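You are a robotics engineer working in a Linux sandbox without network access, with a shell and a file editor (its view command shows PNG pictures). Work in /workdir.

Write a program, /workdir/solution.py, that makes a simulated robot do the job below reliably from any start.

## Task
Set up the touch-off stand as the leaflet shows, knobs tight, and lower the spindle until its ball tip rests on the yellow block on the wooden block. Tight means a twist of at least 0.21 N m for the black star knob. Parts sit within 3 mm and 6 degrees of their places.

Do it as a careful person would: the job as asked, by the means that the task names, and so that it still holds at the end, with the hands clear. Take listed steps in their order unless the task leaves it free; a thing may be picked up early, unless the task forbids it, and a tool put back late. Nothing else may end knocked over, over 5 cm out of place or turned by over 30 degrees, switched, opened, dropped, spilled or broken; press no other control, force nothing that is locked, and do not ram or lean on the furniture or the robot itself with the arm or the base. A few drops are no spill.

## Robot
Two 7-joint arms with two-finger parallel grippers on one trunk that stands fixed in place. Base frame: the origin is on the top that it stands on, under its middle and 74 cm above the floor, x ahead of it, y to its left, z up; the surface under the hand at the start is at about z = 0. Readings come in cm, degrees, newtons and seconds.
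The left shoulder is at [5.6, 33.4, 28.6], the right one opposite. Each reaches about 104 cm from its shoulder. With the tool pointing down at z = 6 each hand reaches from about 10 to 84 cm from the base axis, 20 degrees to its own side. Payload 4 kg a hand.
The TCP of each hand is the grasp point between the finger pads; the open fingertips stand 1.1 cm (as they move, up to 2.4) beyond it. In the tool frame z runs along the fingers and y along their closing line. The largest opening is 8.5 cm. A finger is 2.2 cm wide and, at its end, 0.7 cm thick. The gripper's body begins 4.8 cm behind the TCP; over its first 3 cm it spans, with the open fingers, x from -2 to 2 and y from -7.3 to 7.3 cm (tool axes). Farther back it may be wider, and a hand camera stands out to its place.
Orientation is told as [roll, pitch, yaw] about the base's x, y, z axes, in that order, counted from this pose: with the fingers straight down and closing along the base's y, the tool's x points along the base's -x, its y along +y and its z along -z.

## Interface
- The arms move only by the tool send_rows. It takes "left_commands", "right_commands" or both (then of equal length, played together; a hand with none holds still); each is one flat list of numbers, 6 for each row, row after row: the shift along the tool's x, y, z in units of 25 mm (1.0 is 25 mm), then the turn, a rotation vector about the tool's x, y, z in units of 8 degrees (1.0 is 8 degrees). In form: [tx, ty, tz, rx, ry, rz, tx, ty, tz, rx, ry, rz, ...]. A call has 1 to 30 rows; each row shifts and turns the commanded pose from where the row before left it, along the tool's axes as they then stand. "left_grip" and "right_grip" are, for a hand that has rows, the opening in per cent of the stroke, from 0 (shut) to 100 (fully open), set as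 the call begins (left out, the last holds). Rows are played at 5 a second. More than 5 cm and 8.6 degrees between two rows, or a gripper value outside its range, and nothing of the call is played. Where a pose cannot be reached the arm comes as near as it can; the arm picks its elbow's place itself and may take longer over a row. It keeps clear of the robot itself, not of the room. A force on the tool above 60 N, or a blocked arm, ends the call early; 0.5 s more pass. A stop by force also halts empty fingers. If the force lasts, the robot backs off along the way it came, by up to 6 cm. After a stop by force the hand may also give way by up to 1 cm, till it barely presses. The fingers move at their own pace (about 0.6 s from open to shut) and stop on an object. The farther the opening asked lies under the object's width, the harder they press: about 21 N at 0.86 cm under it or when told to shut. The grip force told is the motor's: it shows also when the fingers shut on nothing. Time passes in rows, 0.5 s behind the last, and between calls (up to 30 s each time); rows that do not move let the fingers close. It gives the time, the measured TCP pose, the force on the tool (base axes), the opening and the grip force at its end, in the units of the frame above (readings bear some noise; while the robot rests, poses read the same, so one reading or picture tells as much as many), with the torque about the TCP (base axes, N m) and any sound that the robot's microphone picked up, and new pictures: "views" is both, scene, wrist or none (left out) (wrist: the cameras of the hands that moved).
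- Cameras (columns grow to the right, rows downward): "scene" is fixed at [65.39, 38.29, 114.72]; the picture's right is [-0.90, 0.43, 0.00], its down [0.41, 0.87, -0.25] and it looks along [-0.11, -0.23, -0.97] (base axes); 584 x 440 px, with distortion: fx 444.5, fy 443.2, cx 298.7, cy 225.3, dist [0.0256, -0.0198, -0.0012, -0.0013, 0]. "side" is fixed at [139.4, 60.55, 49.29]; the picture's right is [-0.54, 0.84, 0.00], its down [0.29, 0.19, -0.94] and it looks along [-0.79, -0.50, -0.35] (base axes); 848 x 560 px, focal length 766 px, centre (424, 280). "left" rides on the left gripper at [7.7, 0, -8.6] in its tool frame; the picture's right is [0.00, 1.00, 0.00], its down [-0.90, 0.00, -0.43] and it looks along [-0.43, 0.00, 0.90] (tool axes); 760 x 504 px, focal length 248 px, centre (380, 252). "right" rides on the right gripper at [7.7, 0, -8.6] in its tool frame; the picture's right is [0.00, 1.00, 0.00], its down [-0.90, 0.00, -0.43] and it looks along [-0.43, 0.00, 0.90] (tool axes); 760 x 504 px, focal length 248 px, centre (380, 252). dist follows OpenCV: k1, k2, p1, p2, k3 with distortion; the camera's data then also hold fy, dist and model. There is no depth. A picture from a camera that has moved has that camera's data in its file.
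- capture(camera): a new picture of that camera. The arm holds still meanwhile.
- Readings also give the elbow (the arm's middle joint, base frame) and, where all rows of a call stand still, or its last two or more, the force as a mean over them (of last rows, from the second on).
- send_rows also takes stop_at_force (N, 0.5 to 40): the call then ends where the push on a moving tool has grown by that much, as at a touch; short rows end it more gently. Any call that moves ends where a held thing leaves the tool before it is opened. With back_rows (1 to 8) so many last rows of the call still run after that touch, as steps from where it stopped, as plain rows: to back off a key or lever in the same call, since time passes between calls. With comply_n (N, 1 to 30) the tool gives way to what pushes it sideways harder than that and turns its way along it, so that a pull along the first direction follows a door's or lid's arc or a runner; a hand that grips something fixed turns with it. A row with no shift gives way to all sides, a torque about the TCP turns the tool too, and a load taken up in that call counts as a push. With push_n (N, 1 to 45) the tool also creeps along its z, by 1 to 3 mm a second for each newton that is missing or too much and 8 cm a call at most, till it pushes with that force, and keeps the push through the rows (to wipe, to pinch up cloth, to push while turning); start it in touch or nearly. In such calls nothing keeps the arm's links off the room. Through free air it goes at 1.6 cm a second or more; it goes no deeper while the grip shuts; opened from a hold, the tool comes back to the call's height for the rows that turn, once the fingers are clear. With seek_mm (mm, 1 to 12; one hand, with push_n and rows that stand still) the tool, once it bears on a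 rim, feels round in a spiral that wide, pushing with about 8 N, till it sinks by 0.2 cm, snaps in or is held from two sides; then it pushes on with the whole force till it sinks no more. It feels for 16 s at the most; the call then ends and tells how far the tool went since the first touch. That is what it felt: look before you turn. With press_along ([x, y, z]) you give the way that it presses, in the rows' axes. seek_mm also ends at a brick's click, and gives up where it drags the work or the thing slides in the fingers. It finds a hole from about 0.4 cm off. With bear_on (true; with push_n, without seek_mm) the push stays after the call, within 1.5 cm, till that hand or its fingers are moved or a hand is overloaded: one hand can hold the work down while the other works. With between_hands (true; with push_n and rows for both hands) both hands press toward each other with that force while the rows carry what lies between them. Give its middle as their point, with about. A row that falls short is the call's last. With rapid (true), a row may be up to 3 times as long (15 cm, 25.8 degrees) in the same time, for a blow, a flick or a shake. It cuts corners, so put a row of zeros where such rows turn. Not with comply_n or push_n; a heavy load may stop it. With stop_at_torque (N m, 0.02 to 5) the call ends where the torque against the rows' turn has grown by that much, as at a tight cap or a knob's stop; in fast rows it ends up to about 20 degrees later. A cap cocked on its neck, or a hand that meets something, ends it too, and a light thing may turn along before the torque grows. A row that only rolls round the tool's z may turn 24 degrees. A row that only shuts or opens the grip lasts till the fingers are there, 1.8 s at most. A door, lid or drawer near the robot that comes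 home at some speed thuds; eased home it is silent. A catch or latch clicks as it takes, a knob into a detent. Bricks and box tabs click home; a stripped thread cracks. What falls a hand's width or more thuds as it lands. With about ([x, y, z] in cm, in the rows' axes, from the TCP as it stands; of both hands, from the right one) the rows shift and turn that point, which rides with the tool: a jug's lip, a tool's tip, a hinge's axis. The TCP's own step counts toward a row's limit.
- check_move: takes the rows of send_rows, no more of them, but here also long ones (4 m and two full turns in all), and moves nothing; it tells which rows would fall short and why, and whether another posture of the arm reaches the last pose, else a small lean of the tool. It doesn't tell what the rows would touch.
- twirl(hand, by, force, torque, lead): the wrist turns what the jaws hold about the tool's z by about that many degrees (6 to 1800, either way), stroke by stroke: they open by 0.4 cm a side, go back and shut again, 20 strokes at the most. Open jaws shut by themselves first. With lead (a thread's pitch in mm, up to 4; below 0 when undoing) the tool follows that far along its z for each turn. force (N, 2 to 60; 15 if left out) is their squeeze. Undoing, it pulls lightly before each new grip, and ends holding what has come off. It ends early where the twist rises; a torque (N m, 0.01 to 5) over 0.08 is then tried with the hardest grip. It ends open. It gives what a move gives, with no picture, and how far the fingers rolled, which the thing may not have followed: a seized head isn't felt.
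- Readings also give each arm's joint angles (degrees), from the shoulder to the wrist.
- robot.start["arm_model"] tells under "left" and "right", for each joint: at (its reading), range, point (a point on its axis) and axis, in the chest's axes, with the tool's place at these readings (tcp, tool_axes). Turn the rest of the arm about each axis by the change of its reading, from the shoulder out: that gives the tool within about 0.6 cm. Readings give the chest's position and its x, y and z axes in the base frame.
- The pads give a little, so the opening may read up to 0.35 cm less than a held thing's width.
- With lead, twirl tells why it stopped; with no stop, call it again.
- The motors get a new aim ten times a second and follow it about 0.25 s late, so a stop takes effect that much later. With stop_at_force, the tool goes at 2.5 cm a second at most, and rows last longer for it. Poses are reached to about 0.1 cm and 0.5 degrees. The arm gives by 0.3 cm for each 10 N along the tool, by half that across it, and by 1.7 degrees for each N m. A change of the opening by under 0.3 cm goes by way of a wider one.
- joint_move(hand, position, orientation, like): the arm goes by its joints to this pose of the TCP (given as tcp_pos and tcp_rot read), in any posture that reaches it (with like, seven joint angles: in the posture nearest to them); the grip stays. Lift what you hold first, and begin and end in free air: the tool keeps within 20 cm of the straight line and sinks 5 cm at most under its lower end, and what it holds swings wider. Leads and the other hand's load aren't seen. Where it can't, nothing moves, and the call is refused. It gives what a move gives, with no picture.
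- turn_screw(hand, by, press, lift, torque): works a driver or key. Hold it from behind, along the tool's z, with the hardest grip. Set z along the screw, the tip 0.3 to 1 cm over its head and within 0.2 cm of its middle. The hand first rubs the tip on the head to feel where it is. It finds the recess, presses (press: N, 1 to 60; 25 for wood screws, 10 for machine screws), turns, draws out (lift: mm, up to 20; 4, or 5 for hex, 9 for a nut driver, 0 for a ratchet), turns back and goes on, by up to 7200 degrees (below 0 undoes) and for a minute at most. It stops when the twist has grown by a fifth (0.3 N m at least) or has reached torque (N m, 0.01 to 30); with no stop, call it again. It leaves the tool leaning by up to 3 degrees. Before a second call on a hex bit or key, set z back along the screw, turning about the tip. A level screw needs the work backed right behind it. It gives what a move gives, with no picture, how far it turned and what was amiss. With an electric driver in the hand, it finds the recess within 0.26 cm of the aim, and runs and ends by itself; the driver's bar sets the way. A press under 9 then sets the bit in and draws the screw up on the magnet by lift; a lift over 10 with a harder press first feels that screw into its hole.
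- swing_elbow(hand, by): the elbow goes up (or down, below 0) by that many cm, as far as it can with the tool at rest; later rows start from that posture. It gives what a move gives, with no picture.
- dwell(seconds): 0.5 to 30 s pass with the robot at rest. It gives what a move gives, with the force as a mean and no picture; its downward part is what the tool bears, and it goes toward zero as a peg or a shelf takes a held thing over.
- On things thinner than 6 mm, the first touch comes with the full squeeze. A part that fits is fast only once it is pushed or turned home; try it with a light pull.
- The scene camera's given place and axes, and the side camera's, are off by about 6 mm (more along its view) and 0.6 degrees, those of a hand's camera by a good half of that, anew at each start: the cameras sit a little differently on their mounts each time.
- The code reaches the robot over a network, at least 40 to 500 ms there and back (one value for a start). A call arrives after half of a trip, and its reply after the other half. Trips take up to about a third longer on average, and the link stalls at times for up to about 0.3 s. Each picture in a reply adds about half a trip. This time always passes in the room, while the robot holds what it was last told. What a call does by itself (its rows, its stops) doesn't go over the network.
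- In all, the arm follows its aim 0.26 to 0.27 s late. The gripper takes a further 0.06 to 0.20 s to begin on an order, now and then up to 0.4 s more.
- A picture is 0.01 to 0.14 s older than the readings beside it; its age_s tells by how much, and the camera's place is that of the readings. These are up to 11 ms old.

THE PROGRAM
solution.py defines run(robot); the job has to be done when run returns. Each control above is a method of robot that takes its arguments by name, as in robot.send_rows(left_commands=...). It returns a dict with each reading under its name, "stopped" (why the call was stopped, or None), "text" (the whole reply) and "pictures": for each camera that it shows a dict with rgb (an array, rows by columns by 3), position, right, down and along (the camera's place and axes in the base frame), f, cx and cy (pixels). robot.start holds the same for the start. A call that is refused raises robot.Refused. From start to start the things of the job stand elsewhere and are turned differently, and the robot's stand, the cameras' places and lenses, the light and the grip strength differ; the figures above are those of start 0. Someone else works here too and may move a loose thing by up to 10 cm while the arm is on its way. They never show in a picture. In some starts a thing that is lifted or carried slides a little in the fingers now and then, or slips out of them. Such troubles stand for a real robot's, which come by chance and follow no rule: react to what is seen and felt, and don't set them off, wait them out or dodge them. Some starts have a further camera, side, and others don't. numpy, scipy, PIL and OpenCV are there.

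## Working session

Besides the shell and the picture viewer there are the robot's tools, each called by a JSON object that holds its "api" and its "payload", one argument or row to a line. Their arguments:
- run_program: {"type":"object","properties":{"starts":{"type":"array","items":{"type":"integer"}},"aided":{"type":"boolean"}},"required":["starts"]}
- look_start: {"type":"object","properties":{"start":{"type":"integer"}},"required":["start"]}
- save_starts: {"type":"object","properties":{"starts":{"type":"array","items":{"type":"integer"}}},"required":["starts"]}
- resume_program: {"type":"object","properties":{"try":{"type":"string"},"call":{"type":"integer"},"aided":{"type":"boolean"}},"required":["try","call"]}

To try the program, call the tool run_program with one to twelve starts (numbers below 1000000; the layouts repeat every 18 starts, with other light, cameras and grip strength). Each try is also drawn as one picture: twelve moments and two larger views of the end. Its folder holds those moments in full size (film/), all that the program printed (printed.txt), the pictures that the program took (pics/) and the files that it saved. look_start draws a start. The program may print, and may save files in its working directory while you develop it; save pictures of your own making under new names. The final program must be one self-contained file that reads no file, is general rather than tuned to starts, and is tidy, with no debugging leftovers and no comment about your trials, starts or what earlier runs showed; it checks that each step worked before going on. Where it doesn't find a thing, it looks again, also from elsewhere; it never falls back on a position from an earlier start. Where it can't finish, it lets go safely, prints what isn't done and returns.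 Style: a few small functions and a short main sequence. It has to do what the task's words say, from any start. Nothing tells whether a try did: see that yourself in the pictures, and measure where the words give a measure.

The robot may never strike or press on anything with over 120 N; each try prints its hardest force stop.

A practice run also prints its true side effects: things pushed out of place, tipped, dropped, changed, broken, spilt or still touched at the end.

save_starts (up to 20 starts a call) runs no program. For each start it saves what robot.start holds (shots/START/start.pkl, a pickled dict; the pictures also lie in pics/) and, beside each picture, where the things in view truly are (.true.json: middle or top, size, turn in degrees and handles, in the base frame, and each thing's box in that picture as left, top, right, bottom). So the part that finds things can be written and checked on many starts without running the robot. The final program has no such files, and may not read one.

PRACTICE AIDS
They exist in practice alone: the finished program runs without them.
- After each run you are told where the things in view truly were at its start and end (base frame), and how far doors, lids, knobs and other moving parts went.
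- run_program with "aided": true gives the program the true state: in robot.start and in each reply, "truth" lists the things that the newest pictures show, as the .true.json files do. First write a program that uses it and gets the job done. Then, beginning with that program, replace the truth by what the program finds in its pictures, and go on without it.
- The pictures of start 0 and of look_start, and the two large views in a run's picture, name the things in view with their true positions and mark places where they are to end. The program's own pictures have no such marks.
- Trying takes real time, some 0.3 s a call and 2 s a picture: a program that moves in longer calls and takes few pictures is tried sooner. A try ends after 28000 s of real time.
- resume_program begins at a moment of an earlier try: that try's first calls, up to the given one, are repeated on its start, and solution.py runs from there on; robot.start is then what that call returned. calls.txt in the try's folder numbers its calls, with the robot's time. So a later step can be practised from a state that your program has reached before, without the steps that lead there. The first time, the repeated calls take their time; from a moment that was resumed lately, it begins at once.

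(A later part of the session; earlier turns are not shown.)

```bash
cd /workdir; ./build.sh dev; awk 'length>120 {print FILENAME": "FNR": "length}' src/*.py; cat build.sh; cat tmp/tail.py | head -80
```

```text
1588 lines
src/a_geom.py: 100: 121
src/b_models.py: 84: 126
src/c_view.py: 49: 121
src/c_view.py: 51: 123
src/d_arm.py: 57: 122
src/e_room.py: 145: 122
src/e_room.py: 199: 121
src/f_plan.py: 4: 121
src/f_plan.py: 47: 127
src/f_plan.py: 70: 122
src/f_plan.py: 82: 122
src/f_plan.py: 101: 130
src/g_move.py: 56: 125
src/h_work.py: 62: 128
src/h_work.py: 67: 123
src/h_work.py: 92: 123
src/h_work.py: 226: 124
src/h_work.py: 294: 122
#!/bin/bash
# build.sh [dev]
cd /workdir
python3 - "$1" <<'P'
import glob,sys
s="\n\n\n".join(open(f).read().strip("\n") for f in sorted(glob.glob("src/[a-z]_*.py")))+"\n"
if sys.argv[1]: s+=open("tmp/tail.py").read().replace("#CHAOS",open("tmp/chaos.py").read() if sys.argv[1]=="chaos" else "")
open("solution.py","w").write(s); compile(s,"s","exec"); print(s.count("\n"),"lines")
P


# ================= development tail
import pickle as _pickle, time as _time, traceback as _tb
np.set_printoptions(precision=2, suppress=True, linewidth=200)
_print = print
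def print(*a, **k):
    with open("dev.txt", "a") as f: _print(*a, file=f)
    if not str(a[0]).startswith(" "): _print(*a)
_LOG = []; _CAP = [800, 2600]
class _Rec:
    def __init__(s, robot):
        s.r, s.start, s.Refused, s.clock, s.t0, s.truth = robot, robot.start, robot.Refused, 0, _time.time(), robot.start.get("truth")
        _LOG.append(("start", {}, s.strip(robot.start)))
    def strip(s, r):
        return {**r, "pictures": {c: {k: v for k, v in p.items() if k != "rgb"} for c, p in r.get("pictures", {}).items()}}
    def __getattr__(s, name):
        def f(**k):
            if len(_LOG) > _CAP[0] or s.clock > _CAP[1]: raise RuntimeError('development cap')
            try: r = getattr(s.r, name)(**k)
            except s.Refused as e:
                _LOG.append((name, k, str(e))); print("      REFUSED", len(_LOG) - 1, name, e); raise
            _LOG.append((name, k, s.strip(r))); s.clock = r.get("clock", s.clock); s.truth = r.get("truth") or s.truth
            h = k.get("hand") or ("left" if "left_commands" in k else "right")
            odd = [l for l in r.get("text", "").split("\n") if "sound" in l or "heard" in l]
            if name == "twirl": print("      twirl", len(_LOG) - 1, r.get("fingers rolled"), r.get("strokes"), r["stopped"], r[h + "_tcp_pos"], r[h + "_joint angles"], odd)
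            elif r.get("stopped") or odd: print("      stop", len(_LOG) - 1, name, r.get("stopped", "")and r["stopped"][:70], r.get(h + "_tcp_pos"), r.get(h + "_contact_force"), r.get(h + "_moment"), odd)
            if name == "joint_move" and not r["stopped"]:
                d = abs(np.array(r[h + "_joint angles"]) - k["like"]).max()
                if d > 8: print("      posture differs", len(_LOG) - 1, np.round(k["like"]), r[h + "_joint angles"])
            return r
        return f
_R = [None]
def _say(*a): print(f"  [{len(_LOG) - 1} t{_R[0].clock:.0f}/{_time.time() - _R[0].t0:.0f}]", *a, flush=True)
def _true(part):
    key = {"wooden block": "wood", "yellow block": "yellow"}.get(part.name, part.name.split()[-1])
    ts = [t for t in _R[0].truth or [] if key in t["name"]]
    if not ts or part.pose is None: return ""
    t = min(ts, key=lambda t: norm(part.middle() - t["centre"]))
    return f"err {part.middle() - t['centre']} true tilt {t['tilt']}"
def _wrap(name, after):
    f = globals()[name]
    def g(*a, **k):
        pre = a[1].grip.pose if name == "gauge" else None
        r = f(*a, **k); after(r, *a, **({"pre": pre} if name == "gauge" else {})); return r
    globals()[name] = g
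_M = []
_wrap("refine", lambda r, *a: _M.append(r))
def _top(n): return " ".join(f"{m:.2f}" for m, _ in _M[-n:])
_wrap("calibrate", lambda r, room, arm: _say("calibrated", arm.side, step_of(room.stand.pose).round(3).tolist(), step_of(arm.mount)))
_wrap("take_stock", lambda r, room: _say("stock", room.table.tolist(), [(p.name[:4], None if p.pose is None else p.middle().round(1).tolist()) for p in room.parts + [room.leaflet]]) or [_say("   ", p.name, _true(p)) for p in room.parts])
_wrap("recognise", lambda r, room, part, view, thorough: thorough and _say("recognise", part.name, f"merit {r[0]:.2f} shown {r[2]:.2f} moved", part.middle(r[1]) - part.middle(), f"tilt {tilt(r[1][2, 2]):.0f}"))
_wrap("study", lambda r, room, part, view: _say("study", part.name, part.middle(), _true(part)))
_wrap("measure_leaflet", lambda r, room, guess, views: room.leaflet.pose is not None and _say("leaflet", apply(room.leaflet.pose, np.array([[0, 0, 0.]]))[0] + 2.18 * unit(room.leaflet.pose[:3, 1] * [1, 1, 0]), np.degrees(np.arctan2(*room.leaflet.pose[1::-1, 0])).round(1), [(t["centre"], t["yaw"]) for t in _R[0].start.get("truth") or [] if "leaflet" in t["name"]]))
_wrap("pick", lambda r, room, arm, part, grip, q: _say("picked", part.name, arm.side, f"tilt {tilt(-arm.pose[2, 2]):.0f} width {arm.opening} off", step_of(inv(grip.pose) @ arm.grip.pose)))
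_wrap("gauge", lambda r, room, arm, pre: _say("gauge", _top(5), "slid", apply(inv(arm.grip.pose), arm.part.shape.middle[None])[0] - apply(inv(pre), arm.part.shape.middle[None])[0], f"ry {step_of(inv(arm.grip.pose) @ pre)[4]:.1f}", _true(arm.part)))
_wrap("lower", lambda r, arm, goal, entry: _say("lowered", f"{r} off", step_of(inv(goal) @ arm.part.pose), f"tool tilt {tilt(-arm.pose[2, 2]):.0f}"))
_wrap("shows_seated", lambda r, room, part, view: _say("seated?", part.name, r, _top(1), step_of(inv(room.stand.pose @ part.seat) @ _M[-1][1]), _true(part)))
for _n in ("drag", "shove", "make_reachable"): _wrap(_n, lambda r, *a, _n=_n: _say(_n, "done"))
_wrap("lay_down", lambda r, room, arm: _say("laid down"))
_wrap("search", lambda r, room, part: _say("found", part.name, part.middle(), f"tilt {tilt(part.pose[2, 2]):.0f}", _true(part)))
_wrap("install", lambda r, room, part: _say("== installed", part.name, r, f"cpu {_time.process_time():.0f}"))
#CHAOS
_run = run
def run(robot):
    _R[0] = _Rec(robot); _say("begin", _time.strftime("%H:%M:%S"), list(robot.start["pictures"]))
    try: _run(_R[0])
    except Exception: _tb.print_exc(); print(_tb.format_exc())
    finally: _say("end", _time.strftime("%H:%M:%S")); _pickle.dump(_LOG, open("log.pkl", "wb"))
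```

{"api": "run_program", "payload": {
  "starts": [208,209,210,211,212,213,214,215,216,217,218,219]
}}

```text
start 208: the program ran to its end; ended at 860 s after 190 calls; force stops 0; side effects: none; picture: runs/026_start208/film.png
truly, at the start (base frame, cm): small wooden block middle [66.4, 24.3, 2.1], turned 29.0 degrees; yellow setting block middle [80.6, 23.5, 1.2], turned -111.0 degrees; blue bridge middle [91.9, 6.7, 0.8], turned 68.0 degrees; brass guide bushing middle [18.1, 11.7, 1.6], turned -120.0 degrees; bench spindle middle [38.2, 22.5, 1.8], turned -149.0 degrees; black star knob middle [26.6, 1.9, 1.2], turned -68.0 degrees; black star knob middle [9.8, 7.8, 1.2], turned 106.0 degrees; touch-off leaflet middle [43.9, -20.6, 13.3], turned 169.0 degrees
truly, at the end (base frame, cm): small wooden block middle [50.0, 9.5, 3.5], turned 0.0 degrees; yellow setting block middle [50.0, 9.4, 6.2], turned -179.0 degrees; blue bridge middle [50.0, 9.5, 12.6], turned 0.0 degrees; brass guide bushing middle [50.0, 9.4, 12.8], turned -168.0 degrees; bench spindle middle [50.0, 9.4, 13.8], turned -120.0 degrees; black star knob middle [58.8, 9.5, 14.6], turned 7.0 degrees; black star knob middle [41.2, 9.5, 14.6], turned 28.0 degrees
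The stand is set up and the spindle rests on the block.

start 209: the program did not end by itself; ended at 50 s after 22 calls; force stops 0; side effects: none; picture: runs/026_start209/film.png
truly, at the start (base frame, cm): small wooden block middle [22.5, 6.3, 2.1], turned 159.0 degrees; yellow setting block middle [6.7, 9.6, 1.2], turned 32.0 degrees; blue bridge middle [44.1, 14.3, 0.8], turned 0.0 degrees; brass guide bushing middle [17.5, -49.2, 1.6], turned -18.0 degrees; bench spindle middle [14.5, -14.7, 1.8], turned -135.0 degrees; black star knob middle [34.5, -40.4, 1.2], turned 173.0 degrees; black star knob middle [37.9, -19.0, 1.2], turned -31.0 degrees; touch-off leaflet middle [54.8, -18.3, 13.3], turned -94.0 degrees
truly, at the end (base frame, cm): small wooden block middle [22.5, 6.3, 2.1], turned 159.0 degrees; yellow setting block middle [6.7, 9.6, 1.2], turned 32.0 degrees; blue bridge middle [44.1, 14.3, 0.8], turned 0.0 degrees; brass guide bushing middle [17.5, -49.2, 1.6], turned -18.0 degrees; bench spindle middle [14.5, -14.7, 1.8], turned -135.0 degrees; black star knob middle [34.5, -40.4, 1.2], turned 173.0 degrees; black star knob middle [37.9, -19.0, 1.2], turned -31.0 degrees; touch-off leaflet middle [54.8, -18.3, 13.3], turned -94.0 degrees

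start 210: the program ran to its end; ended at 1072 s after 313 calls; force stops 0; side effects: none; picture: runs/026_start210/film.png
truly, at the start (base frame, cm): small wooden block middle [72.5, 25.2, 2.1], turned 117.0 degrees; yellow setting block middle [74.6, 11.9, 1.2], turned -25.0 degrees; blue bridge middle [88.4, 0.0, 0.8], turned -67.0 degrees; brass guide bushing middle [17.6, -1.6, 1.6], turned -17.0 degrees; bench spindle middle [13.3, 15.6, 1.8], turned -113.0 degrees; black star knob middle [31.4, -6.2, 1.2], turned 36.0 degrees; black star knob middle [25.6, 5.4, 1.2], turned -99.0 degrees; touch-off leaflet middle [55.5, -20.1, 13.3], turned 179.0 degrees
truly, at the end (base frame, cm): small wooden block middle [49.9, 9.6, 3.5], turned 0.0 degrees; yellow setting block middle [49.9, 9.5, 6.2], turned 1.0 degrees; blue bridge middle [50.0, 9.5, 12.6], turned 0.0 degrees; brass guide bushing middle [50.0, 9.5, 12.8], turned 40.0 degrees; bench spindle middle [50.1, 9.5, 13.8], turned 129.0 degrees; black star knob middle [58.8, 9.5, 14.6], turned 112.0 degrees; black star knob middle [41.2, 9.5, 14.6], turned -60.0 degrees
the wooden block left the fingers
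the yellow block left the fingers
the yellow block did not come home
the bridge left the fingers
The stand is set up and the spindle rests on the block.

start 211: the program ran to its end; ended at 748 s after 176 calls; force stops 0; side effects: none; picture: runs/026_start211/film.png
truly, at the start (base frame, cm): small wooden block middle [22.6, 33.1, 2.1], turned -35.0 degrees; yellow setting block middle [24.5, 44.1, 1.2], turned 141.0 degrees; blue bridge middle [39.5, 44.2, 0.8], turned 72.0 degrees; brass guide bushing middle [11.9, 1.1, 1.6], turned 145.0 degrees; bench spindle middle [8.4, 15.6, 1.8], turned 93.0 degrees; black star knob middle [36.7, -19.2, 1.2], turned 104.0 degrees; black star knob middle [15.0, -8.2, 1.2], turned -32.0 degrees; touch-off leaflet middle [48.8, 9.5, 13.3], turned -87.0 degrees
truly, at the end (base frame, cm): small wooden block middle [25.5, 10.0, 3.5], turned -90.0 degrees; yellow setting block middle [25.6, 9.9, 6.2], turned 90.0 degrees; blue bridge middle [25.5, 10.0, 12.6], turned -90.0 degrees; brass guide bushing middle [25.6, 9.9, 12.8], turned -172.0 degrees; bench spindle middle [25.5, 9.9, 13.8], turned 178.0 degrees; black star knob middle [25.5, 1.2, 14.6], turned 75.0 degrees; black star knob middle [25.5, 18.8, 14.6], turned 36.0 degrees
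The stand is set up and the spindle rests on the block.

start 212: the program ran to its end; ended at 912 s after 209 calls; force stops 0; side effects: none; picture: runs/026_start212/film.png
truly, at the start (base frame, cm): small wooden block middle [6.8, 13.0, 2.1], turned 163.0 degrees; yellow setting block middle [19.6, 16.5, 1.2], turned 14.0 degrees; blue bridge middle [36.2, 28.9, 0.8], turned -24.0 degrees; brass guide bushing middle [34.8, -40.8, 1.6], turned -125.0 degrees; bench spindle middle [37.3, -22.4, 1.8], turned 138.0 degrees; black star knob middle [13.8, -1.4, 1.2], turned 141.0 degrees; black star knob middle [25.3, -41.7, 1.2], turned 144.0 degrees; touch-off leaflet middle [52.5, -2.4, 13.3], turned -96.0 degrees
truly, at the end (base frame, cm): small wooden block middle [25.5, -5.1, 3.5], turned 90.0 degrees; yellow setting block middle [25.6, -5.0, 6.2], turned -89.0 degrees; blue bridge middle [25.5, -5.0, 12.6], turned -90.0 degrees; brass guide bushing middle [25.5, -4.9, 12.8], turned -25.0 degrees; bench spindle middle [25.4, -4.9, 13.8], turned -158.0 degrees; black star knob middle [25.5, 3.8, 14.6], turned 148.0 degrees; black star knob middle [25.5, -13.8, 14.6], turned -38.0 degrees
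the spindle left the fingers
The stand is set up and the spindle rests on the block.

start 213: the program ran to its end; ended at 798 s after 179 calls; force stops 0; side effects: none; picture: runs/026_start213/film.png
truly, at the start (base frame, cm): small wooden block middle [20.7, 54.0, 2.1], turned 7.0 degrees; yellow setting block middle [14.6, 21.4, 1.2], turned -162.0 degrees; blue bridge middle [29.6, 34.0, 0.8], turned 112.0 degrees; brass guide bushing middle [36.1, 6.2, 1.6], turned 81.0 degrees; bench spindle middle [19.9, -29.9, 1.8], turned 128.0 degrees; black star knob middle [14.3, -14.6, 1.2], turned 150.0 degrees; black star knob middle [29.5, -32.6, 1.2], turned -173.0 degrees; touch-off leaflet middle [51.9, 3.7, 13.3], turned -93.0 degrees
truly, at the end (base frame, cm): small wooden block middle [25.6, 5.0, 3.5], turned -90.0 degrees; yellow setting block middle [25.6, 5.0, 6.2], turned -90.0 degrees; blue bridge middle [25.5, 5.0, 12.6], turned 90.0 degrees; brass guide bushing middle [25.5, 5.0, 12.8], turned 55.0 degrees; bench spindle middle [25.5, 4.9, 13.8], turned -176.0 degrees; black star knob middle [25.5, 13.8, 14.6], turned 149.0 degrees; black star knob middle [25.5, -3.8, 14.6], turned -115.0 degrees
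The stand is set up and the spindle rests on the block.

start 214: the program ran to its end; ended at 1141 s after 329 calls; force stops 0; side effects: none; picture: runs/026_start214/film.png
truly, at the start (base frame, cm): small wooden block middle [48.2, -32.6, 2.1], turned -132.0 degrees; yellow setting block middle [29.6, -22.7, 1.2], turned -111.0 degrees; blue bridge middle [28.7, -2.8, 0.8], turned 174.0 degrees; brass guide bushing middle [65.6, -21.6, 1.6], turned 99.0 degrees; bench spindle middle [65.1, -0.6, 2.1], turned 151.0 degrees; black star knob middle [96.2, 0.3, 1.2], turned 120.0 degrees; black star knob middle [55.3, 3.2, 1.2], turned -72.0 degrees; touch-off leaflet middle [54.9, 19.2, 13.3], turned -5.0 degrees
truly, at the end (base frame, cm): small wooden block middle [60.1, -9.6, 3.5], turned 0.0 degrees; yellow setting block middle [60.1, -9.6, 6.2], turned -180.0 degrees; blue bridge middle [60.0, -9.5, 12.6], turned 180.0 degrees; brass guide bushing middle [60.0, -9.4, 12.8], turned 131.0 degrees; bench spindle middle [60.1, -9.4, 13.8], turned 140.0 degrees; black star knob middle [68.8, -9.5, 14.6], turned 44.0 degrees; black star knob middle [51.2, -9.5, 14.6], turned -84.0 degrees
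the yellow block left the fingers
the yellow block is not where it seemed to be
the yellow block is not where it seemed to be
the yellow block is not where it seemed to be
the yellow block needs another grip
the yellow block needs another grip
the second knob left the fingers
The stand is set up and the spindle rests on the block.

start 215: the program ran to its end; ended at 960 s after 236 calls; force stops 0; side effects: none; picture: runs/026_start215/film.png
truly, at the start (base frame, cm): small wooden block middle [47.5, -1.6, 2.1], turned 3.0 degrees; yellow setting block middle [58.7, 26.2, 1.2], turned -47.0 degrees; blue bridge middle [79.4, -1.1, 0.8], turned 134.0 degrees; brass guide bushing middle [20.6, 6.7, 1.6], turned -119.0 degrees; bench spindle middle [-0.1, 12.9, 1.8], turned -175.0 degrees; black star knob middle [25.8, 22.1, 1.2], turned -156.0 degrees; black star knob middle [39.8, 22.8, 1.2], turned -137.0 degrees; touch-off leaflet middle [41.2, -21.7, 13.3], turned 168.0 degrees
truly, at the end (base frame, cm): small wooden block middle [40.0, 9.5, 3.5], turned 0.0 degrees; yellow setting block middle [40.1, 9.5, 6.2], turned -180.0 degrees; blue bridge middle [40.0, 9.5, 12.6], turned 180.0 degrees; brass guide bushing middle [40.0, 9.5, 12.8], turned -89.0 degrees; bench spindle middle [40.0, 9.5, 13.8], turned -176.0 degrees; black star knob middle [31.2, 9.5, 14.6], turned -144.0 degrees; black star knob middle [48.8, 9.5, 14.6], turned -113.0 degrees
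the fingers missed the yellow block
the bridge left the fingers
the spindle needs another grip
the spindle left the fingers
the right arm was stopped on its way
the spindle left the fingers
The stand is set up and the spindle rests on the block.

start 216: the program ran to its end; ended at 775 s after 188 calls; force stops 0; side effects: none; picture: runs/026_start216/film.png
truly, at the start (base frame, cm): small wooden block middle [66.4, 23.0, 2.1], turned -9.0 degrees; yellow setting block middle [89.2, 14.8, 1.2], turned 20.0 degrees; blue bridge middle [87.8, -1.0, 0.8], turned 34.0 degrees; brass guide bushing middle [30.4, -1.8, 1.6], turned 175.0 degrees; bench spindle middle [56.2, -3.8, 1.8], turned -120.0 degrees; black star knob middle [22.3, 2.2, 1.2], turned 134.0 degrees; black star knob middle [21.0, 17.7, 1.2], turned 110.0 degrees; touch-off leaflet middle [49.7, -20.5, 13.3], turned 171.0 degrees
truly, at the end (base frame, cm): small wooden block middle [50.0, 9.4, 3.5], turned 0.0 degrees; yellow setting block middle [50.0, 9.5, 6.2], turned 0.0 degrees; blue bridge middle [50.0, 9.5, 12.6], turned 0.0 degrees; brass guide bushing middle [50.0, 9.5, 12.8], turned 137.0 degrees; bench spindle middle [50.1, 9.5, 13.8], turned -21.0 degrees; black star knob middle [41.2, 9.5, 14.6], turned 142.0 degrees; black star knob middle [58.8, 9.5, 14.6], turned 142.0 degrees
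The stand is set up and the spindle rests on the block.

start 217: the program ran to its end; ended at 930 s after 265 calls; force stops 0; side effects: none; picture: runs/026_start217/film.png
truly, at the start (base frame, cm): small wooden block middle [68.0, 20.2, 2.1], turned 66.0 degrees; yellow setting block middle [83.3, 27.1, 1.2], turned -65.0 degrees; blue bridge middle [85.5, 0.2, 0.8], turned -102.0 degrees; brass guide bushing middle [20.8, -10.8, 1.6], turned -16.0 degrees; bench spindle middle [48.8, 7.3, 3.2], turned 5.0 degrees; black star knob middle [16.7, 4.3, 1.2], turned -66.0 degrees; black star knob middle [23.6, 22.7, 1.2], turned 100.0 degrees; touch-off leaflet middle [54.8, -19.5, 13.3], turned -175.0 degrees
truly, at the end (base frame, cm): small wooden block middle [49.9, 9.5, 3.5], turned 1.0 degrees; yellow setting block middle [49.9, 9.5, 6.2], turned 1.0 degrees; blue bridge middle [50.0, 9.5, 12.6], turned -180.0 degrees; brass guide bushing middle [49.9, 9.5, 12.8], turned 76.0 degrees; bench spindle middle [50.0, 9.5, 13.8], turned 45.0 degrees; black star knob middle [41.2, 9.5, 14.6], turned -37.0 degrees; black star knob middle [58.8, 9.5, 14.6], turned 142.0 degrees
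the bushing did not come home
the bushing did not come home
the bushing did not come home
The stand is set up and the spindle rests on the block.

start 218: the program ran to its end; ended at 820 s after 188 calls; force stops 0; side effects: none; picture: runs/026_start218/film.png
truly, at the start (base frame, cm): small wooden block middle [69.3, 16.1, 2.1], turned 80.0 degrees; yellow setting block middle [54.1, 21.6, 1.2], turned -165.0 degrees; blue bridge middle [88.9, 18.7, 0.8], turned -14.0 degrees; brass guide bushing middle [37.7, 22.0, 1.6], turned -171.0 degrees; bench spindle middle [59.3, -2.0, 1.8], turned 66.0 degrees; black star knob middle [30.9, 4.5, 1.2], turned 91.0 degrees; black star knob middle [17.9, 23.0, 1.2], turned 118.0 degrees; touch-off leaflet middle [47.0, -17.9, 13.3], turned 178.0 degrees
truly, at the end (base frame, cm): small wooden block middle [50.0, 9.4, 3.5], turned 0.0 degrees; yellow setting block middle [50.0, 9.5, 6.2], turned -180.0 degrees; blue bridge middle [50.0, 9.5, 12.6], turned 0.0 degrees; brass guide bushing middle [49.9, 9.5, 12.8], turned 164.0 degrees; bench spindle middle [49.9, 9.4, 13.8], turned 143.0 degrees; black star knob middle [58.8, 9.5, 14.6], turned 166.0 degrees; black star knob middle [41.2, 9.5, 14.6], turned 82.0 degrees
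the fingers missed the wooden block
The stand is set up and the spindle rests on the block.

start 219: the program ran to its end; ended at 794 s after 192 calls; force stops 0; side effects: none; picture: runs/026_start219/film.png
truly, at the start (base frame, cm): small wooden block middle [53.7, -32.7, 2.1], turned -176.0 degrees; yellow setting block middle [54.2, 1.3, 1.2], turned -14.0 degrees; blue bridge middle [29.3, -8.9, 0.8], turned 98.0 degrees; brass guide bushing middle [58.6, -24.1, 1.6], turned -4.0 degrees; bench spindle middle [68.5, -19.2, 1.8], turned 86.0 degrees; black star knob middle [96.4, 0.3, 1.2], turned -19.0 degrees; black star knob middle [65.0, 1.2, 1.2], turned -3.0 degrees; touch-off leaflet middle [58.9, 16.7, 13.3], turned 2.0 degrees
truly, at the end (base frame, cm): small wooden block middle [60.1, -9.4, 3.5], turned 180.0 degrees; yellow setting block middle [60.0, -9.4, 6.2], turned 0.0 degrees; blue bridge middle [60.0, -9.5, 12.6], turned 0.0 degrees; brass guide bushing middle [60.0, -9.4, 12.8], turned -10.0 degrees; bench spindle middle [60.0, -9.5, 13.8], turned 146.0 degrees; black star knob middle [68.8, -9.5, 14.6], turned 56.0 degrees; black star knob middle [51.2, -9.5, 14.6], turned 40.0 degrees
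The stand is set up and the spindle rests on the block.
```

```bash
cd /workdir; ls runs/026_start209 runs/026_start209/pics; cat runs/026_start209/printed.txt; cat runs/026_start209/dev.txt; cat runs/026_start209/calls.txt | cut -c1-200
```

```text
runs/026_start209:
calls.txt
dev.txt
film
film.png
pics
printed.txt
solution.py

runs/026_start209/pics:
000_left.json
000_left.png
000_right.json
000_right.png
000_scene.json
000_scene.png
000_side.json
000_side.png
006_left.json
006_left.png
010_left.json
010_left.png
015_left.json
015_left.png
022_right.json
022_right.png
026_right.json
026_right.png
029_right.json
029_right.png
  [0 t0/0] begin 20:51:57 ['scene', 'right', 'left', 'side']
  [0 t0/6] leaflet [ 55.05 -18.23  13.47] -94.1 []
  [11 t27/33] calibrated left [25.513, -15.024, 0.0, 0.0, 0.0, -89.966] [  7.95  -0.19  -8.8  -20.22 -19.58  88.31]
  [22 t49/54] calibrated right [25.508, -15.032, 0.0, 0.0, 0.0, -89.938] [  7.83  -0.06  -8.23 -19.74 -20.09  88.31]
  [22 t49/64] leaflet [ 54.78 -18.22  13.47] -93.8 []
1 7.8 s joint_move
2 12.3 s joint_move
3 13.3 s send_rows
4 13.6 s capture
5 18.9 s joint_move
6 19.9 s send_rows
7 20.2 s capture
8 22.6 s joint_move
9 25.6 s joint_move
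10 26.6 s send_rows
11 27.0 s capture
12 29.5 s joint_move
13 32.6 s joint_move
14 38.5 s joint_move
15 39.5 s send_rows
16 39.9 s capture
17 43.4 s joint_move
18 44.4 s send_rows
19 44.7 s capture
20 48.0 s joint_move
21 49.1 s send_rows
22 49.4 s capture
```

```bash
cd /workdir; free -m; nproc; dmesg 2>/dev/null | tail -5; cat /sys/fs/cgroup/memory.max /sys/fs/cgroup/memory.events /sys/fs/cgroup/memory.peak 2>/dev/null; ls /sys/fs/cgroup | head -40; df -h /workdir /tmp; ps aux --sort=-rss | head -8
```

```text
               total        used        free      shared  buff/cache   available
Mem:            3984         290        3783          13          70        3694
Swap:              0           0           0
2
blkio
cpu
cpuacct
cpuset
devices
freezer
memory
pids
systemd
unified
Filesystem      Size  Used Avail Use% Mounted on
/dev/vda        252G  4.7G   77G   6% /
/dev/vda        252G  4.7G   77G   6% /
USER       PID %CPU %MEM    VSZ   RSS TTY      STAT START   TIME COMMAND
root         1  0.4  0.3  66624 14308 ?        S<Ll 12:09   2:24 /process_api --firecracker-init --addr 0.0.0.0:2024 --max-ws-buffer-size 32768 --block-local-connections --log-vsock-port 5002 --control-vsock-port 5001 --listen-vsock-port 2024 --tcp-readiness-only --auth-required
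agent    22718  0.0  0.1   7112  4232 ?        R    21:44   0:00 ps aux --sort=-rss
agent     1098  0.0  0.0   5888  3312 ?        Ss   12:10   0:00 bash /dev/fd/3
agent    22719  0.0  0.0   7696  3244 ?        S    21:44   0:00 head -8
agent    22707  0.0  0.0   5888  3048 ?        S    21:44   0:00 bash /dev/fd/3
agent    22708  0.0  0.0   5628  2624 ?        S    21:44   0:00 bash /dev/fd/3
```

```bash
cd /workdir; cat src/e_room.py src/c_view.py
```

```text
# ---------------------------------------------------------------- the room: what is where

FLAT = np.array([0.3, 0.3, 0, 0, 0, 3])  # slack of a thing that lies on a level
ASKEW = np.array([0.5, 0.5, 0.5, 8, 8, 8])  # and of one that may lean on something
FAINT, LIKELY, SURE = 0.38, 0.5, 0.66  # merits of a sighting
MERIT = itemgetter(0)


class Room:
    """The robot and all that is known about the things around it."""

    def __init__(self, robot):
        self.robot, self.arms = robot, [Arm(robot, "left"), Arm(robot, "right")]
        self.cameras = [camera for camera in ("left", "right", "scene", "side") if camera in robot.start["pictures"]]
        self.stand = Thing("stand", STAND, "plate", resting(STAND, UPRIGHT))
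        self.leaflet = Thing("leaflet", LEAFLET, "white", (shift(z=13.47) @ turn("x", 60))[None])
        self.parts = parts_in_order()
        self.table = np.array([[-12, -75, 0.0], [112, 75, 0]])  # two corners
        self.wall = []

    def solids(self, *without):
        things = [thing for thing in (self.stand, self.leaflet, *self.parts) if thing.pose is not None]
        holder = [(HOLDER, self.stand.pose @ shift(21.55, -3.55))] if self.stand in things else []
        return [(thing.shape, thing.pose) for thing in things if thing not in without] + holder + POLE

    def loose(self, *without):
        return [part for part in self.parts if part.pose is not None and not part.seated and part not in without]

    def other(self, arm):
        return self.arms[arm is self.arms[0]]

    def obstacles(self, arm, *without):
        """What an arm has to keep clear of while the other one is parked."""
        other = self.other(arm)
        return self.solids(arm.part, *without) + arm.solids(arm.joints)[:1] + other.solids(other.parked())

    def clearance(self, balls, solids, limit=3.0):
        """The gap of each ball, less its margin, to the table, the wall and the solids."""
        centres, size = balls[..., :3].astype(np.float32), balls[..., 3] + balls[..., 4]
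        gap = np.minimum(centres[..., 2] - size, limit)
        for shape, pose in solids + self.wall:
            local = apply(inv(pose).astype(np.float32), centres)
            near = shape.boxes(local, (size + gap)[..., None].clip(0))
            gap[near] = np.minimum(gap[near], shape.distance(local[near]) - size[near])
        return gap

    def space(self, points, *without):
        """How far points are from the things, the wall and the arms' bases."""
        solids = self.solids(*without) + self.wall + [(COLUMN, shift(*arm.shoulder)) for arm in self.arms]
        return np.min([shape.distance(apply(inv(pose), points)) for shape, pose in solids], 0)

    def edge(self, points):
        """How far points lie within the table's edges."""
        return np.minimum(points - self.table[0], self.table[1] - points)[..., :2].min(-1)

    def hidden(self, eyes, point):
        """How far the line of sight from each eye to a point runs through things that do not lie at the point."""
        line = np.linspace(eyes, np.broadcast_to(point, eyes.shape), 24)[:-1]
        return sum((shape.distance(apply(inv(pose), line)) < 0.6).sum(0) for shape, pose in self.solids()
                   if not shape.boxes(apply(inv(pose), point[None]), 0)[0] or shape is STAND)

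    def view(self, camera, picture=None, depth=np.inf):
        """A new picture or the given one, with the robot left out as far as it is nearer than the depth."""
        picture = picture or self.robot.capture(camera=camera)["pictures"][camera]
        pose = next((arm.pose @ arm.mount for arm in self.arms if arm.side == camera), camera_pose(picture))
        balls = np.vstack([arm.balls() for arm in self.arms])[:, :4]
        return View(picture, pose, balls[norm(balls[:, :3] - pose[:3, 3], axis=1) < depth])

    def mask(self, view, thing, level):
        """The pixels over the table that show neither the robot nor another known thing that rises above the level."""
        beyond = np.ones_like(view.clear)
        view.cover(beyond, grid(*np.linspace(*self.table, 30).T[:2], [0]))
        mask = view.clear * (1 - beyond)
        for shape, pose in self.solids(thing):
            for hull in shape.hulls:
                points = apply(pose, hull)
                if points[:, 2].max() > level + 0.002:
                    view.cover(mask, points)
        return mask

    def levels(self, thing):
        """Opposite corners of each level that the thing could lie on."""
        levels = [self.table]
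        wood, yellow, bridge = self.parts[:3]
        for base, bare in ((self.stand, True), (wood, wood.seated and not yellow.seated), (bridge, bridge.seated)):
            if bare and thing.holds:
                top = apply(base.pose, base.shape.hulls[1 if base is wood else 0])
                levels.append(np.array([[*top[:, :2].min(0), top[:, 2].max()], top.max(0)]))
        return levels


def over(point, low, high):
    """Whether a point lies over the level with these corners."""
    return ((point > low - 0.3) & (point < high + 0.3))[:2].all()


def refine(pattern, pose, slack, axes=np.eye(4)):
    """Fit a pose to the edges in the pattern's view. Returns its merit, by edges and colours, and the pose."""
    pose, _, share = fit(pattern.shape, pose, [pattern.view], slack, axes)
    return (share + pattern.scores(pose[None, None], 900)[0, 0]) / 2, pose


def sightings(room, thing, view):
    """Merit and pose of the likeliest sightings of a thing in a view."""
    for low, high in room.levels(thing):
        pattern = Pattern(thing.shape, view, room.mask(view, thing, low[2]))
        raised = [0, 0, thing.middle(thing.rests[0])[2] * (thing is not room.stand)]
        spots = pattern.spots(thing.colours, low + raised, high, 1 if low[2] else 3)
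        found = [(score - thing.doubt(pose), pose) for score, pose in pattern.search(thing.rests, spots, low[2])]
        for score, pose in sorted(found, key=MERIT)[-2:]:
            if score > 0.3 and over(thing.middle(pose), low, high):
                merit, pose = refine(pattern, pose, FLAT)
                yield merit - thing.doubt(pose), pose


def find(room, things, views, least=LIKELY):
    """Search the views for those things whose places are not known. Of two at one spot, the better sighting wins."""
    def claim(least):
        for merit, thing, pose in sorted(found, key=MERIT, reverse=True):
            if merit > least and thing.pose is None and not any(other.covers(thing.middle(pose)) for other in things):
                thing.pose = pose

    found = []
    for view, thing in itertools.product(views, sorted(things, key=lambda thing: thing.shape is KNOB)):
        if thing.pose is None:
            found += [(merit, thing, pose) for merit, pose in sightings(room, thing, view)]
            claim(SURE + 0.04)
    claim(least)


def recognise(room, part, view, thorough):
    """Merit and pose of a part about where it should be in a close view, and how much of that place shows."""
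    points = apply(part.pose, part.shape.points)
    level = max([0] + [low[2] for low, high in room.levels(part)
                       if low[2] < points[:, 2].min() + 0.6 and over(part.middle(), low, high)])
    pattern = Pattern(part.shape, view, room.mask(view, part, level))
    shown = pattern.mask[view.pixels(points)].mean()
    found = [refine(pattern, part.pose, FLAT) if shown > 0.3 else (0, part.pose)]
    if shown > 0.3 and (thorough or found[0][0] < SURE):
        spots = [part.middle()[:2], *pattern.spots(part.colours, part.middle() - [4, 4, 0], part.middle() + 4, 1)]
        starts = sorted(pattern.search(part.rests, spots, level), key=MERIT)[-4:]
        found += [refine(pattern, pose, FLAT) for _, pose in starts]
    merit, pose = max(found, key=lambda each: each[0] - part.doubt(each[1]))
    if thorough and part.shape is KNOB:
        merit, pose = max([(merit, pose)] + [refine(pattern, pose @ spin, FLAT) for spin in part.alike()[1:4]], key=MERIT)
    if thorough and shown > 0.3 and merit < SURE + 0.1:
        better, askew = refine(pattern, pattern.settle(pose, ASKEW)[1], ASKEW)
        if better > merit + 0.08 and apply(askew, part.shape.points)[:, 2].min() > level - 0.25:
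            merit, pose = better, askew
    return merit, pose, shown


def study(room, part, view):
    """Bring up to date what is known of a part and its neighbours; the part should be about where it was."""
    place, merit = part.middle(), 0
    for each in [other for other in room.loose(part) if norm(other.middle() - place) < 22] + [part]:
        merit, pose, shown = recognise(room, each, view, each is part)
        if merit > LIKELY:
            each.pose = pose
        elif shown > 0.85 or each is part:
            each.lose()
    find(room, room.parts, [view])
    if part.pose is None:
        part.missed.append(place)
    if merit <= LIKELY:
        raise Trouble(f"the {part.name} is not where it seemed to be")


def measure_leaflet(room, guess, views):
    """Fit the leaflet to its edges in all of the views at once, from around a guess. A poor fit does not count."""
    guesses = LEAFLET.moved(guess, np.eye(4), RANDOM.normal(size=(16, 6)) * [1.5, 1.5, 0, 0, 0, 4])
    found = [fit(LEAFLET, each, views, FLAT * 5, reach=2.5)[::-2] for each in (guess, *guesses)]
    room.leaflet.pose = max([(FAINT, room.leaflet.pose), *found], key=MERIT)[1]


def find_leaflet(room, views):
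    """The leaflet stands behind the stand, where its sheet takes in the most white and the least table in all views."""
    x, y, yaw = grid(range(-24, 25, 2), range(14, 45, 2), range(-40, 41, 4)).T
    poses, votes = room.stand.pose @ shift(x, y) @ turn("z", yaw) @ room.leaflet.rests, 0
    sheet = apply(poses, grid(np.linspace(-20, 20, 15), np.linspace(-14, 14, 11), [0]))
    for view in views:
        white = (view.likeness["white"] - view.likeness["table"]) * room.mask(view, room.leaflet, 0)
        sight = view.pose[:3, 3] - sheet
        size = abs(sight @ poses[:, :3, 2:3])[..., 0] / norm(sight, axis=2).clip(12) ** 3
        vote = (white[view.pixels(sheet)] * size).sum(1)
        votes += vote / np.sqrt(vote.max(initial=0) + 0.0013)
    measure_leaflet(room, poses[votes.argmax()], views)


def measure_table(room, views):
    """Find the table's edges by its colour. The wall stands along the edge behind the stand."""
    def corners(views):
        spots = grid(range(-14, 125), range(-80, 80), [0])
        green = np.any([(view.likeness["table"] * view.clear)[view.pixels(spots)] > 0.7 for view in views], 0)
        green = cv2.morphologyEx(green.reshape(139, 160).astype(np.uint8), cv2.MORPH_OPEN, np.ones((5, 5)))
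        return np.quantile(np.vstack([spots[green.ravel() > 0], [0, 0, 0]]), [0.003, 0.997], axis=0)

    room.table, behind = corners(views), np.round(room.stand.pose[:3, 1])
    edge = max(*corners(views[:2]) @ behind, *room.table @ behind - 3, *(arm.shoulder @ behind + 9 for arm in room.arms))
    facing = turn("z", np.degrees(np.arctan2(behind[1], behind[0])))
    room.wall = [(Shape(slab("any", 0, 200, 10, 200, 1)), facing @ shift(edge + 10.5))]


# ---------------------------------------------------------------- seeing

# The ranges of hue, saturation and log brightness (against the table's) in which each colour lies.
COLOURS = {"table": [(-175, -125, 0.115, 0.32, -1.1, 3)], "blue": [(110, 165, 0.25, 3, -3, 3)],
           "yellow": [(-100, -63, 0.36, 3, -3, 3)], "wood": [(-54, -25, 0.3, 0.9, -3, 3)],
           "red": [(-18, 8, 0.45, 3, -3, 3)], "plate": [(-22, 10, 0.11, 0.33, -3, 3)],
           "cream": [(-88, -58, 0.16, 0.29, -0.5, 3)], "steel": [(-180, 180, 0, 0.09, -3, 3)],
           "white": [(-180, 180, 0, 0.13, 0, 3)], "brass": [(-100, -63, 0.36, 3, -3, 3), (-180, 180, 0, 0.4, 0.45, 3)],
           "black": [(-180, 180, 0, 0.1, -4, -0.1), (-180, 180, 0, 0.3, -4, -1.5)]}
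GREY = np.array([0.17, 0.1, 0], np.float32)  # a neutral tone against the table's green


def camera_pose(picture):
    return np.vstack([np.transpose([picture[key] for key in ("right", "down", "along", "position")]), [0, 0, 0, 1]])


class View:
    """A picture with its camera's pose. Pixels that show the robot's balls (rows of x, y, z, radius) are left out."""

    def __init__(self, picture, pose, balls):
        self.pose = pose
        self.focal = np.array([picture["f"], picture.get("fy", picture["f"])])
        self.centre = np.array([picture["cx"], picture["cy"]]) - 0.5
        rgb = np.ascontiguousarray(picture["rgb"][..., :3], np.uint8)
        if "dist" in picture:
            lens = np.vstack([np.c_[np.diag(self.focal), self.centre], [0, 0, 1]])
            rgb = cv2.undistort(rgb, lens, np.array(picture["dist"], float))
        self.rgb = cv2.GaussianBlur(rgb.astype(np.float32), (0, 0), 0.6)
        self.clear = cv2.copyMakeBorder(np.ones_like(rgb[4:-4, 4:-4, 0]), 4, 4, 4, 4, cv2.BORDER_CONSTANT)
        ring = outline(1, 1, 1, 0.5)[0]
        for *centre, radius in balls:
            ray = unit(centre - self.pose[:3, 3])
            across = unit(np.cross(ray, self.pose[:3, 0] + 0.01))
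            self.cover(self.clear, centre + (radius * 1.1 + 0.1) * ring @ [across, np.cross(ray, across)])
        self.likeness = self.sort_colours()

    def sort_colours(self):
        """For each colour, how much each pixel is like it. The greenest large part of the table is the standard."""
        red, green, blue = np.moveaxis(np.log(self.rgb + 4), 2, 0)
        tone = np.dstack([red - green, blue - green, green])
        at = self.pixels(grid(range(6, 90, 2), range(-42, 42, 2), [0]))
        sample = tone[at][self.clear[at] > 0]
        if len(sample) < 60:
            sample = np.array([[-0.14, -0.15, 4.75]], np.float32)
        greenness = sample[:, :2].sum(1)
        tone -= np.median(sample[abs(greenness - np.quantile(greenness, 0.25, method="lower")) < 0.07], 0) + GREY
        u, v, light = np.moveaxis(tone, 2, 0)
        hue, strength = np.degrees(np.arctan2(v, u)), np.hypot(u, v)
        return {colour: np.max([1 - abs(hue - hue.clip(h0, h1)) * strength / 3.5 - abs(light - light.clip(l0, l1)) / 0.35
                                - abs(strength - strength.clip(s0, s1)) / (0.05 + s0 / 4)
                                for h0, h1, s0, s1, l0, l1 in ranges], 0, initial=0) for colour, ranges in COLOURS.items()}

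    def cover(self, mask, points):
        """Blank the outline of these points in a mask."""
        points = points[apply(inv(self.pose), points)[:, 2] > 1]
        if len(points) > 2:
            cv2.fillConvexPoly(mask, cv2.convexHull(self.project(points).round().astype(np.int32)), 0)

    def project(self, points, mount=np.eye(4)):
        seen = apply(inv(self.pose @ mount), points)
        at = seen[..., :2] / np.maximum(seen[..., 2:], 0.5) * self.focal + self.centre
        return np.where(seen[..., 2:] > 0.5, at, -99)

    def pixels(self, points):
        """Row and column of each point; those outside the picture fall on its blanked border."""
        at = np.clip(self.project(points) + 0.5, 0, np.array(self.clear.shape[::-1]) - 1).astype(int)
        return at[..., 1], at[..., 0]

    def match(self, shape, pose, mount, reach):
        """Edge points of the shape, the nearest strong edge within reach (cm) across each, and that direction."""
        edges = shape.edges((inv(pose) @ self.pose @ mount)[:3, 3])
        at = self.project(apply(pose, edges[:, :3]), mount)
        across = unit(self.project(apply(pose, edges[:, :3] + 0.02 * edges[:, 3:]), mount) - at)[:, ::-1] * [1, -1]
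        reach = max(1.6, reach * self.focal[0] / norm(pose[:3, 3] - self.pose[:3, 3]))
        steps = np.arange(-reach - 1, reach + 1.01, 1 / 3)
        line = (at[:, None] + across[:, None] * steps[:, None]).astype(np.float32)
        shown = cv2.remap(self.clear, line, None, cv2.INTER_NEAREST).all(1)
        colours = cv2.remap(self.rgb, line, None, cv2.INTER_CUBIC)
        slope = norm(colours[:, 4:] - colours[:, :-4], axis=2)
        before, here, after = slope[:, :-2], slope[:, 1:-1], slope[:, 2:]
        merit = here * (here > before) * (here >= after) * (here > 5) * np.exp(-(steps[3:-3] / reach) ** 2)
        offset = steps[3:-3] + (before - after) / np.minimum(6 * (before - 2 * here + after), -1e-6)
        offset = offset[np.arange(len(at)), merit.argmax(1)]
        good = shown & (merit.max(1) > 0)
        return edges[good, :3], (at + across * offset[:, None])[good], across[good], reach, shown.sum()


class Pattern:
    """Scores poses of a shape, from -1 to 1, by the colours that a view shows on and around it."""

    def __init__(self, shape, view, mask, ignored=None):
        self.shape, self.view, self.mask = shape, view, mask
        self.least = 0.35 if shape is LEAFLET else 0.75  # the share that has to show for a full score
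        colours, like = sorted(set(shape.colours) & set(COLOURS) - {ignored}), view.likeness
        self.labels = np.array(colours + ["around"])
        ground = np.max([like[colour] for colour in ("table", "plate", "blue") if colour not in colours], 0)
        around = ground - np.max([like[colour] for colour in colours], 0)
        self.evidence = np.array([like[colour] - ground for colour in colours] + [around]) * mask

    def scores(self, poses, count=240):
        """Scores for rows of poses; each row is taken to show the side that its first pose shows."""
        points, colours = self.shape.cast((inv(poses[:, 0]) @ self.view.pose)[:, :3, 3], count)
        member = colours[..., None] == self.labels
        weight = (member / np.sqrt(member.sum(1, keepdims=True) + 8)).sum(2)
        weight = np.stack([weight * ~member[..., -1], weight * member[..., -1]], -1)
        weight /= weight.sum(1, keepdims=True) + 1e-9
        at = self.view.pixels(apply(poses, points[:, None]))
        seen, shown = self.evidence[(member.argmax(2)[:, None], *at)] @ weight, self.mask[at] @ weight
        return seen / np.maximum(shown, self.least) @ [0.6, 0.4]

    def settle(self, pose, slack, axes=np.eye(4)):
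        """The score and the best pose within about slack along and about the axes."""
        for scale in (1, 0.5, 0.25, 0.12):
            steps = np.vstack([np.zeros(6), RANDOM.normal(size=(300, 6)) * slack * scale])
            scores = self.scores(self.shape.moved(pose, axes, steps)[None], 600)[0]
            pose = self.shape.moved(pose, axes, steps[np.argsort(-scores)[:5]].mean(0))
        return scores.max(), pose

    def spots(self, colours, low, high, count):
        """The places that show most of the colours with bare ground around, on the level from corner low to high."""
        def blurred(labels, scale):
            values = self.evidence[np.isin(self.labels, labels)].max(0, initial=0)[self.view.pixels(spots)]
            width = scale * float(np.sort(self.shape.high - self.shape.low)[1])
            return cv2.GaussianBlur(values.reshape(len(xs), len(ys)), (0, 0), width, borderType=cv2.BORDER_CONSTANT)

        xs, ys = (np.arange(low[k], high[k], 0.5) for k in (0, 1))
        spots = grid(xs, ys, [low[2]])
        shown = (blurred(colours.split(), 0.67) * (blurred("around", 1.7) + 0.05)).ravel()
        for _ in range(count):
            if shown.max() > 0.015:
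                yield spots[shown.argmax(), :2]
                shown[norm(spots - spots[shown.argmax()], axis=1) < self.shape.radius + 1] = 0

    def search(self, rests, spots, level):
        """Scores and poses of the ways to lie on a level that suit each of the spots best."""
        rests = np.vstack([rests, turn("z", 180) @ rests[abs(rests[:, 2, 2]) < 0.99]])
        ways = (turn("z", range(0, 180, 15))[:, None] @ rests).reshape(-1, 4, 4)
        reach = self.shape.radius / 2
        offsets = np.vstack([[0, 0], grid(*[np.linspace(-reach, reach, 8)] * 2)])
        for spot in spots:
            poses = shift(*(spot + offsets).T, level) @ ways[:, None]
            scores = self.scores(poses).reshape(-1, len(rests), len(offsets))
            for k in np.flatnonzero(scores.max((0, 2)) > max(0.2, scores.max() - 0.15)):
                yaw, at = np.unravel_index(scores[:, k].argmax(), scores[:, k].shape)
                yield self.settle(poses[yaw * len(rests) + k, at], np.array([reach / 4] * 2 + [0, 0, 0, 7]))


def fit(shape, pose, views, slack, axes=np.eye(4), mount_slack=(0,) * 6, reach=0.3):
    """Fit a pose, and perhaps the camera's mount, to the edges in the views.

    slack says how far the shape may shift along and turn about the axes. Returns the pose, the change of the mount
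    and the share of the edges that were met."""
    slack, x = np.r_[slack, mount_slack], np.zeros(12)
    free = np.flatnonzero(slack)

    def placed(x):
        return shape.moved(pose, axes, x[:6] * slack[:6]), motion(x[6:] * slack[6:])

    def misses(x):
        body, mount = placed(x)
        return np.concatenate([((view.project(apply(body, points), mount) - at) * across).sum(1)
                               for view, (points, at, across, _, _) in zip(views, matches)])

    for reach in np.geomspace(reach, 0.08, 7):
        matches = [view.match(shape, *placed(x), reach) for view in views]
        width = np.concatenate([np.full(len(match[0]), match[3] / 3) for match in matches])
        for _ in range(3):
            miss = misses(x)
            rate = np.transpose([(misses(x + 1e-4 * np.eye(12)[k]) - miss) / 1e-4 for k in free])
            weight = 0.05 / (width ** 2 + miss ** 2)
            x[free] -= np.linalg.solve(rate.T * weight @ rate + np.eye(len(free)), rate.T @ (weight * miss) + x[free])
    return *placed(x), (abs(misses(x)) < 0.8).sum() / (sum(match[4] for match in matches) + 10)
```

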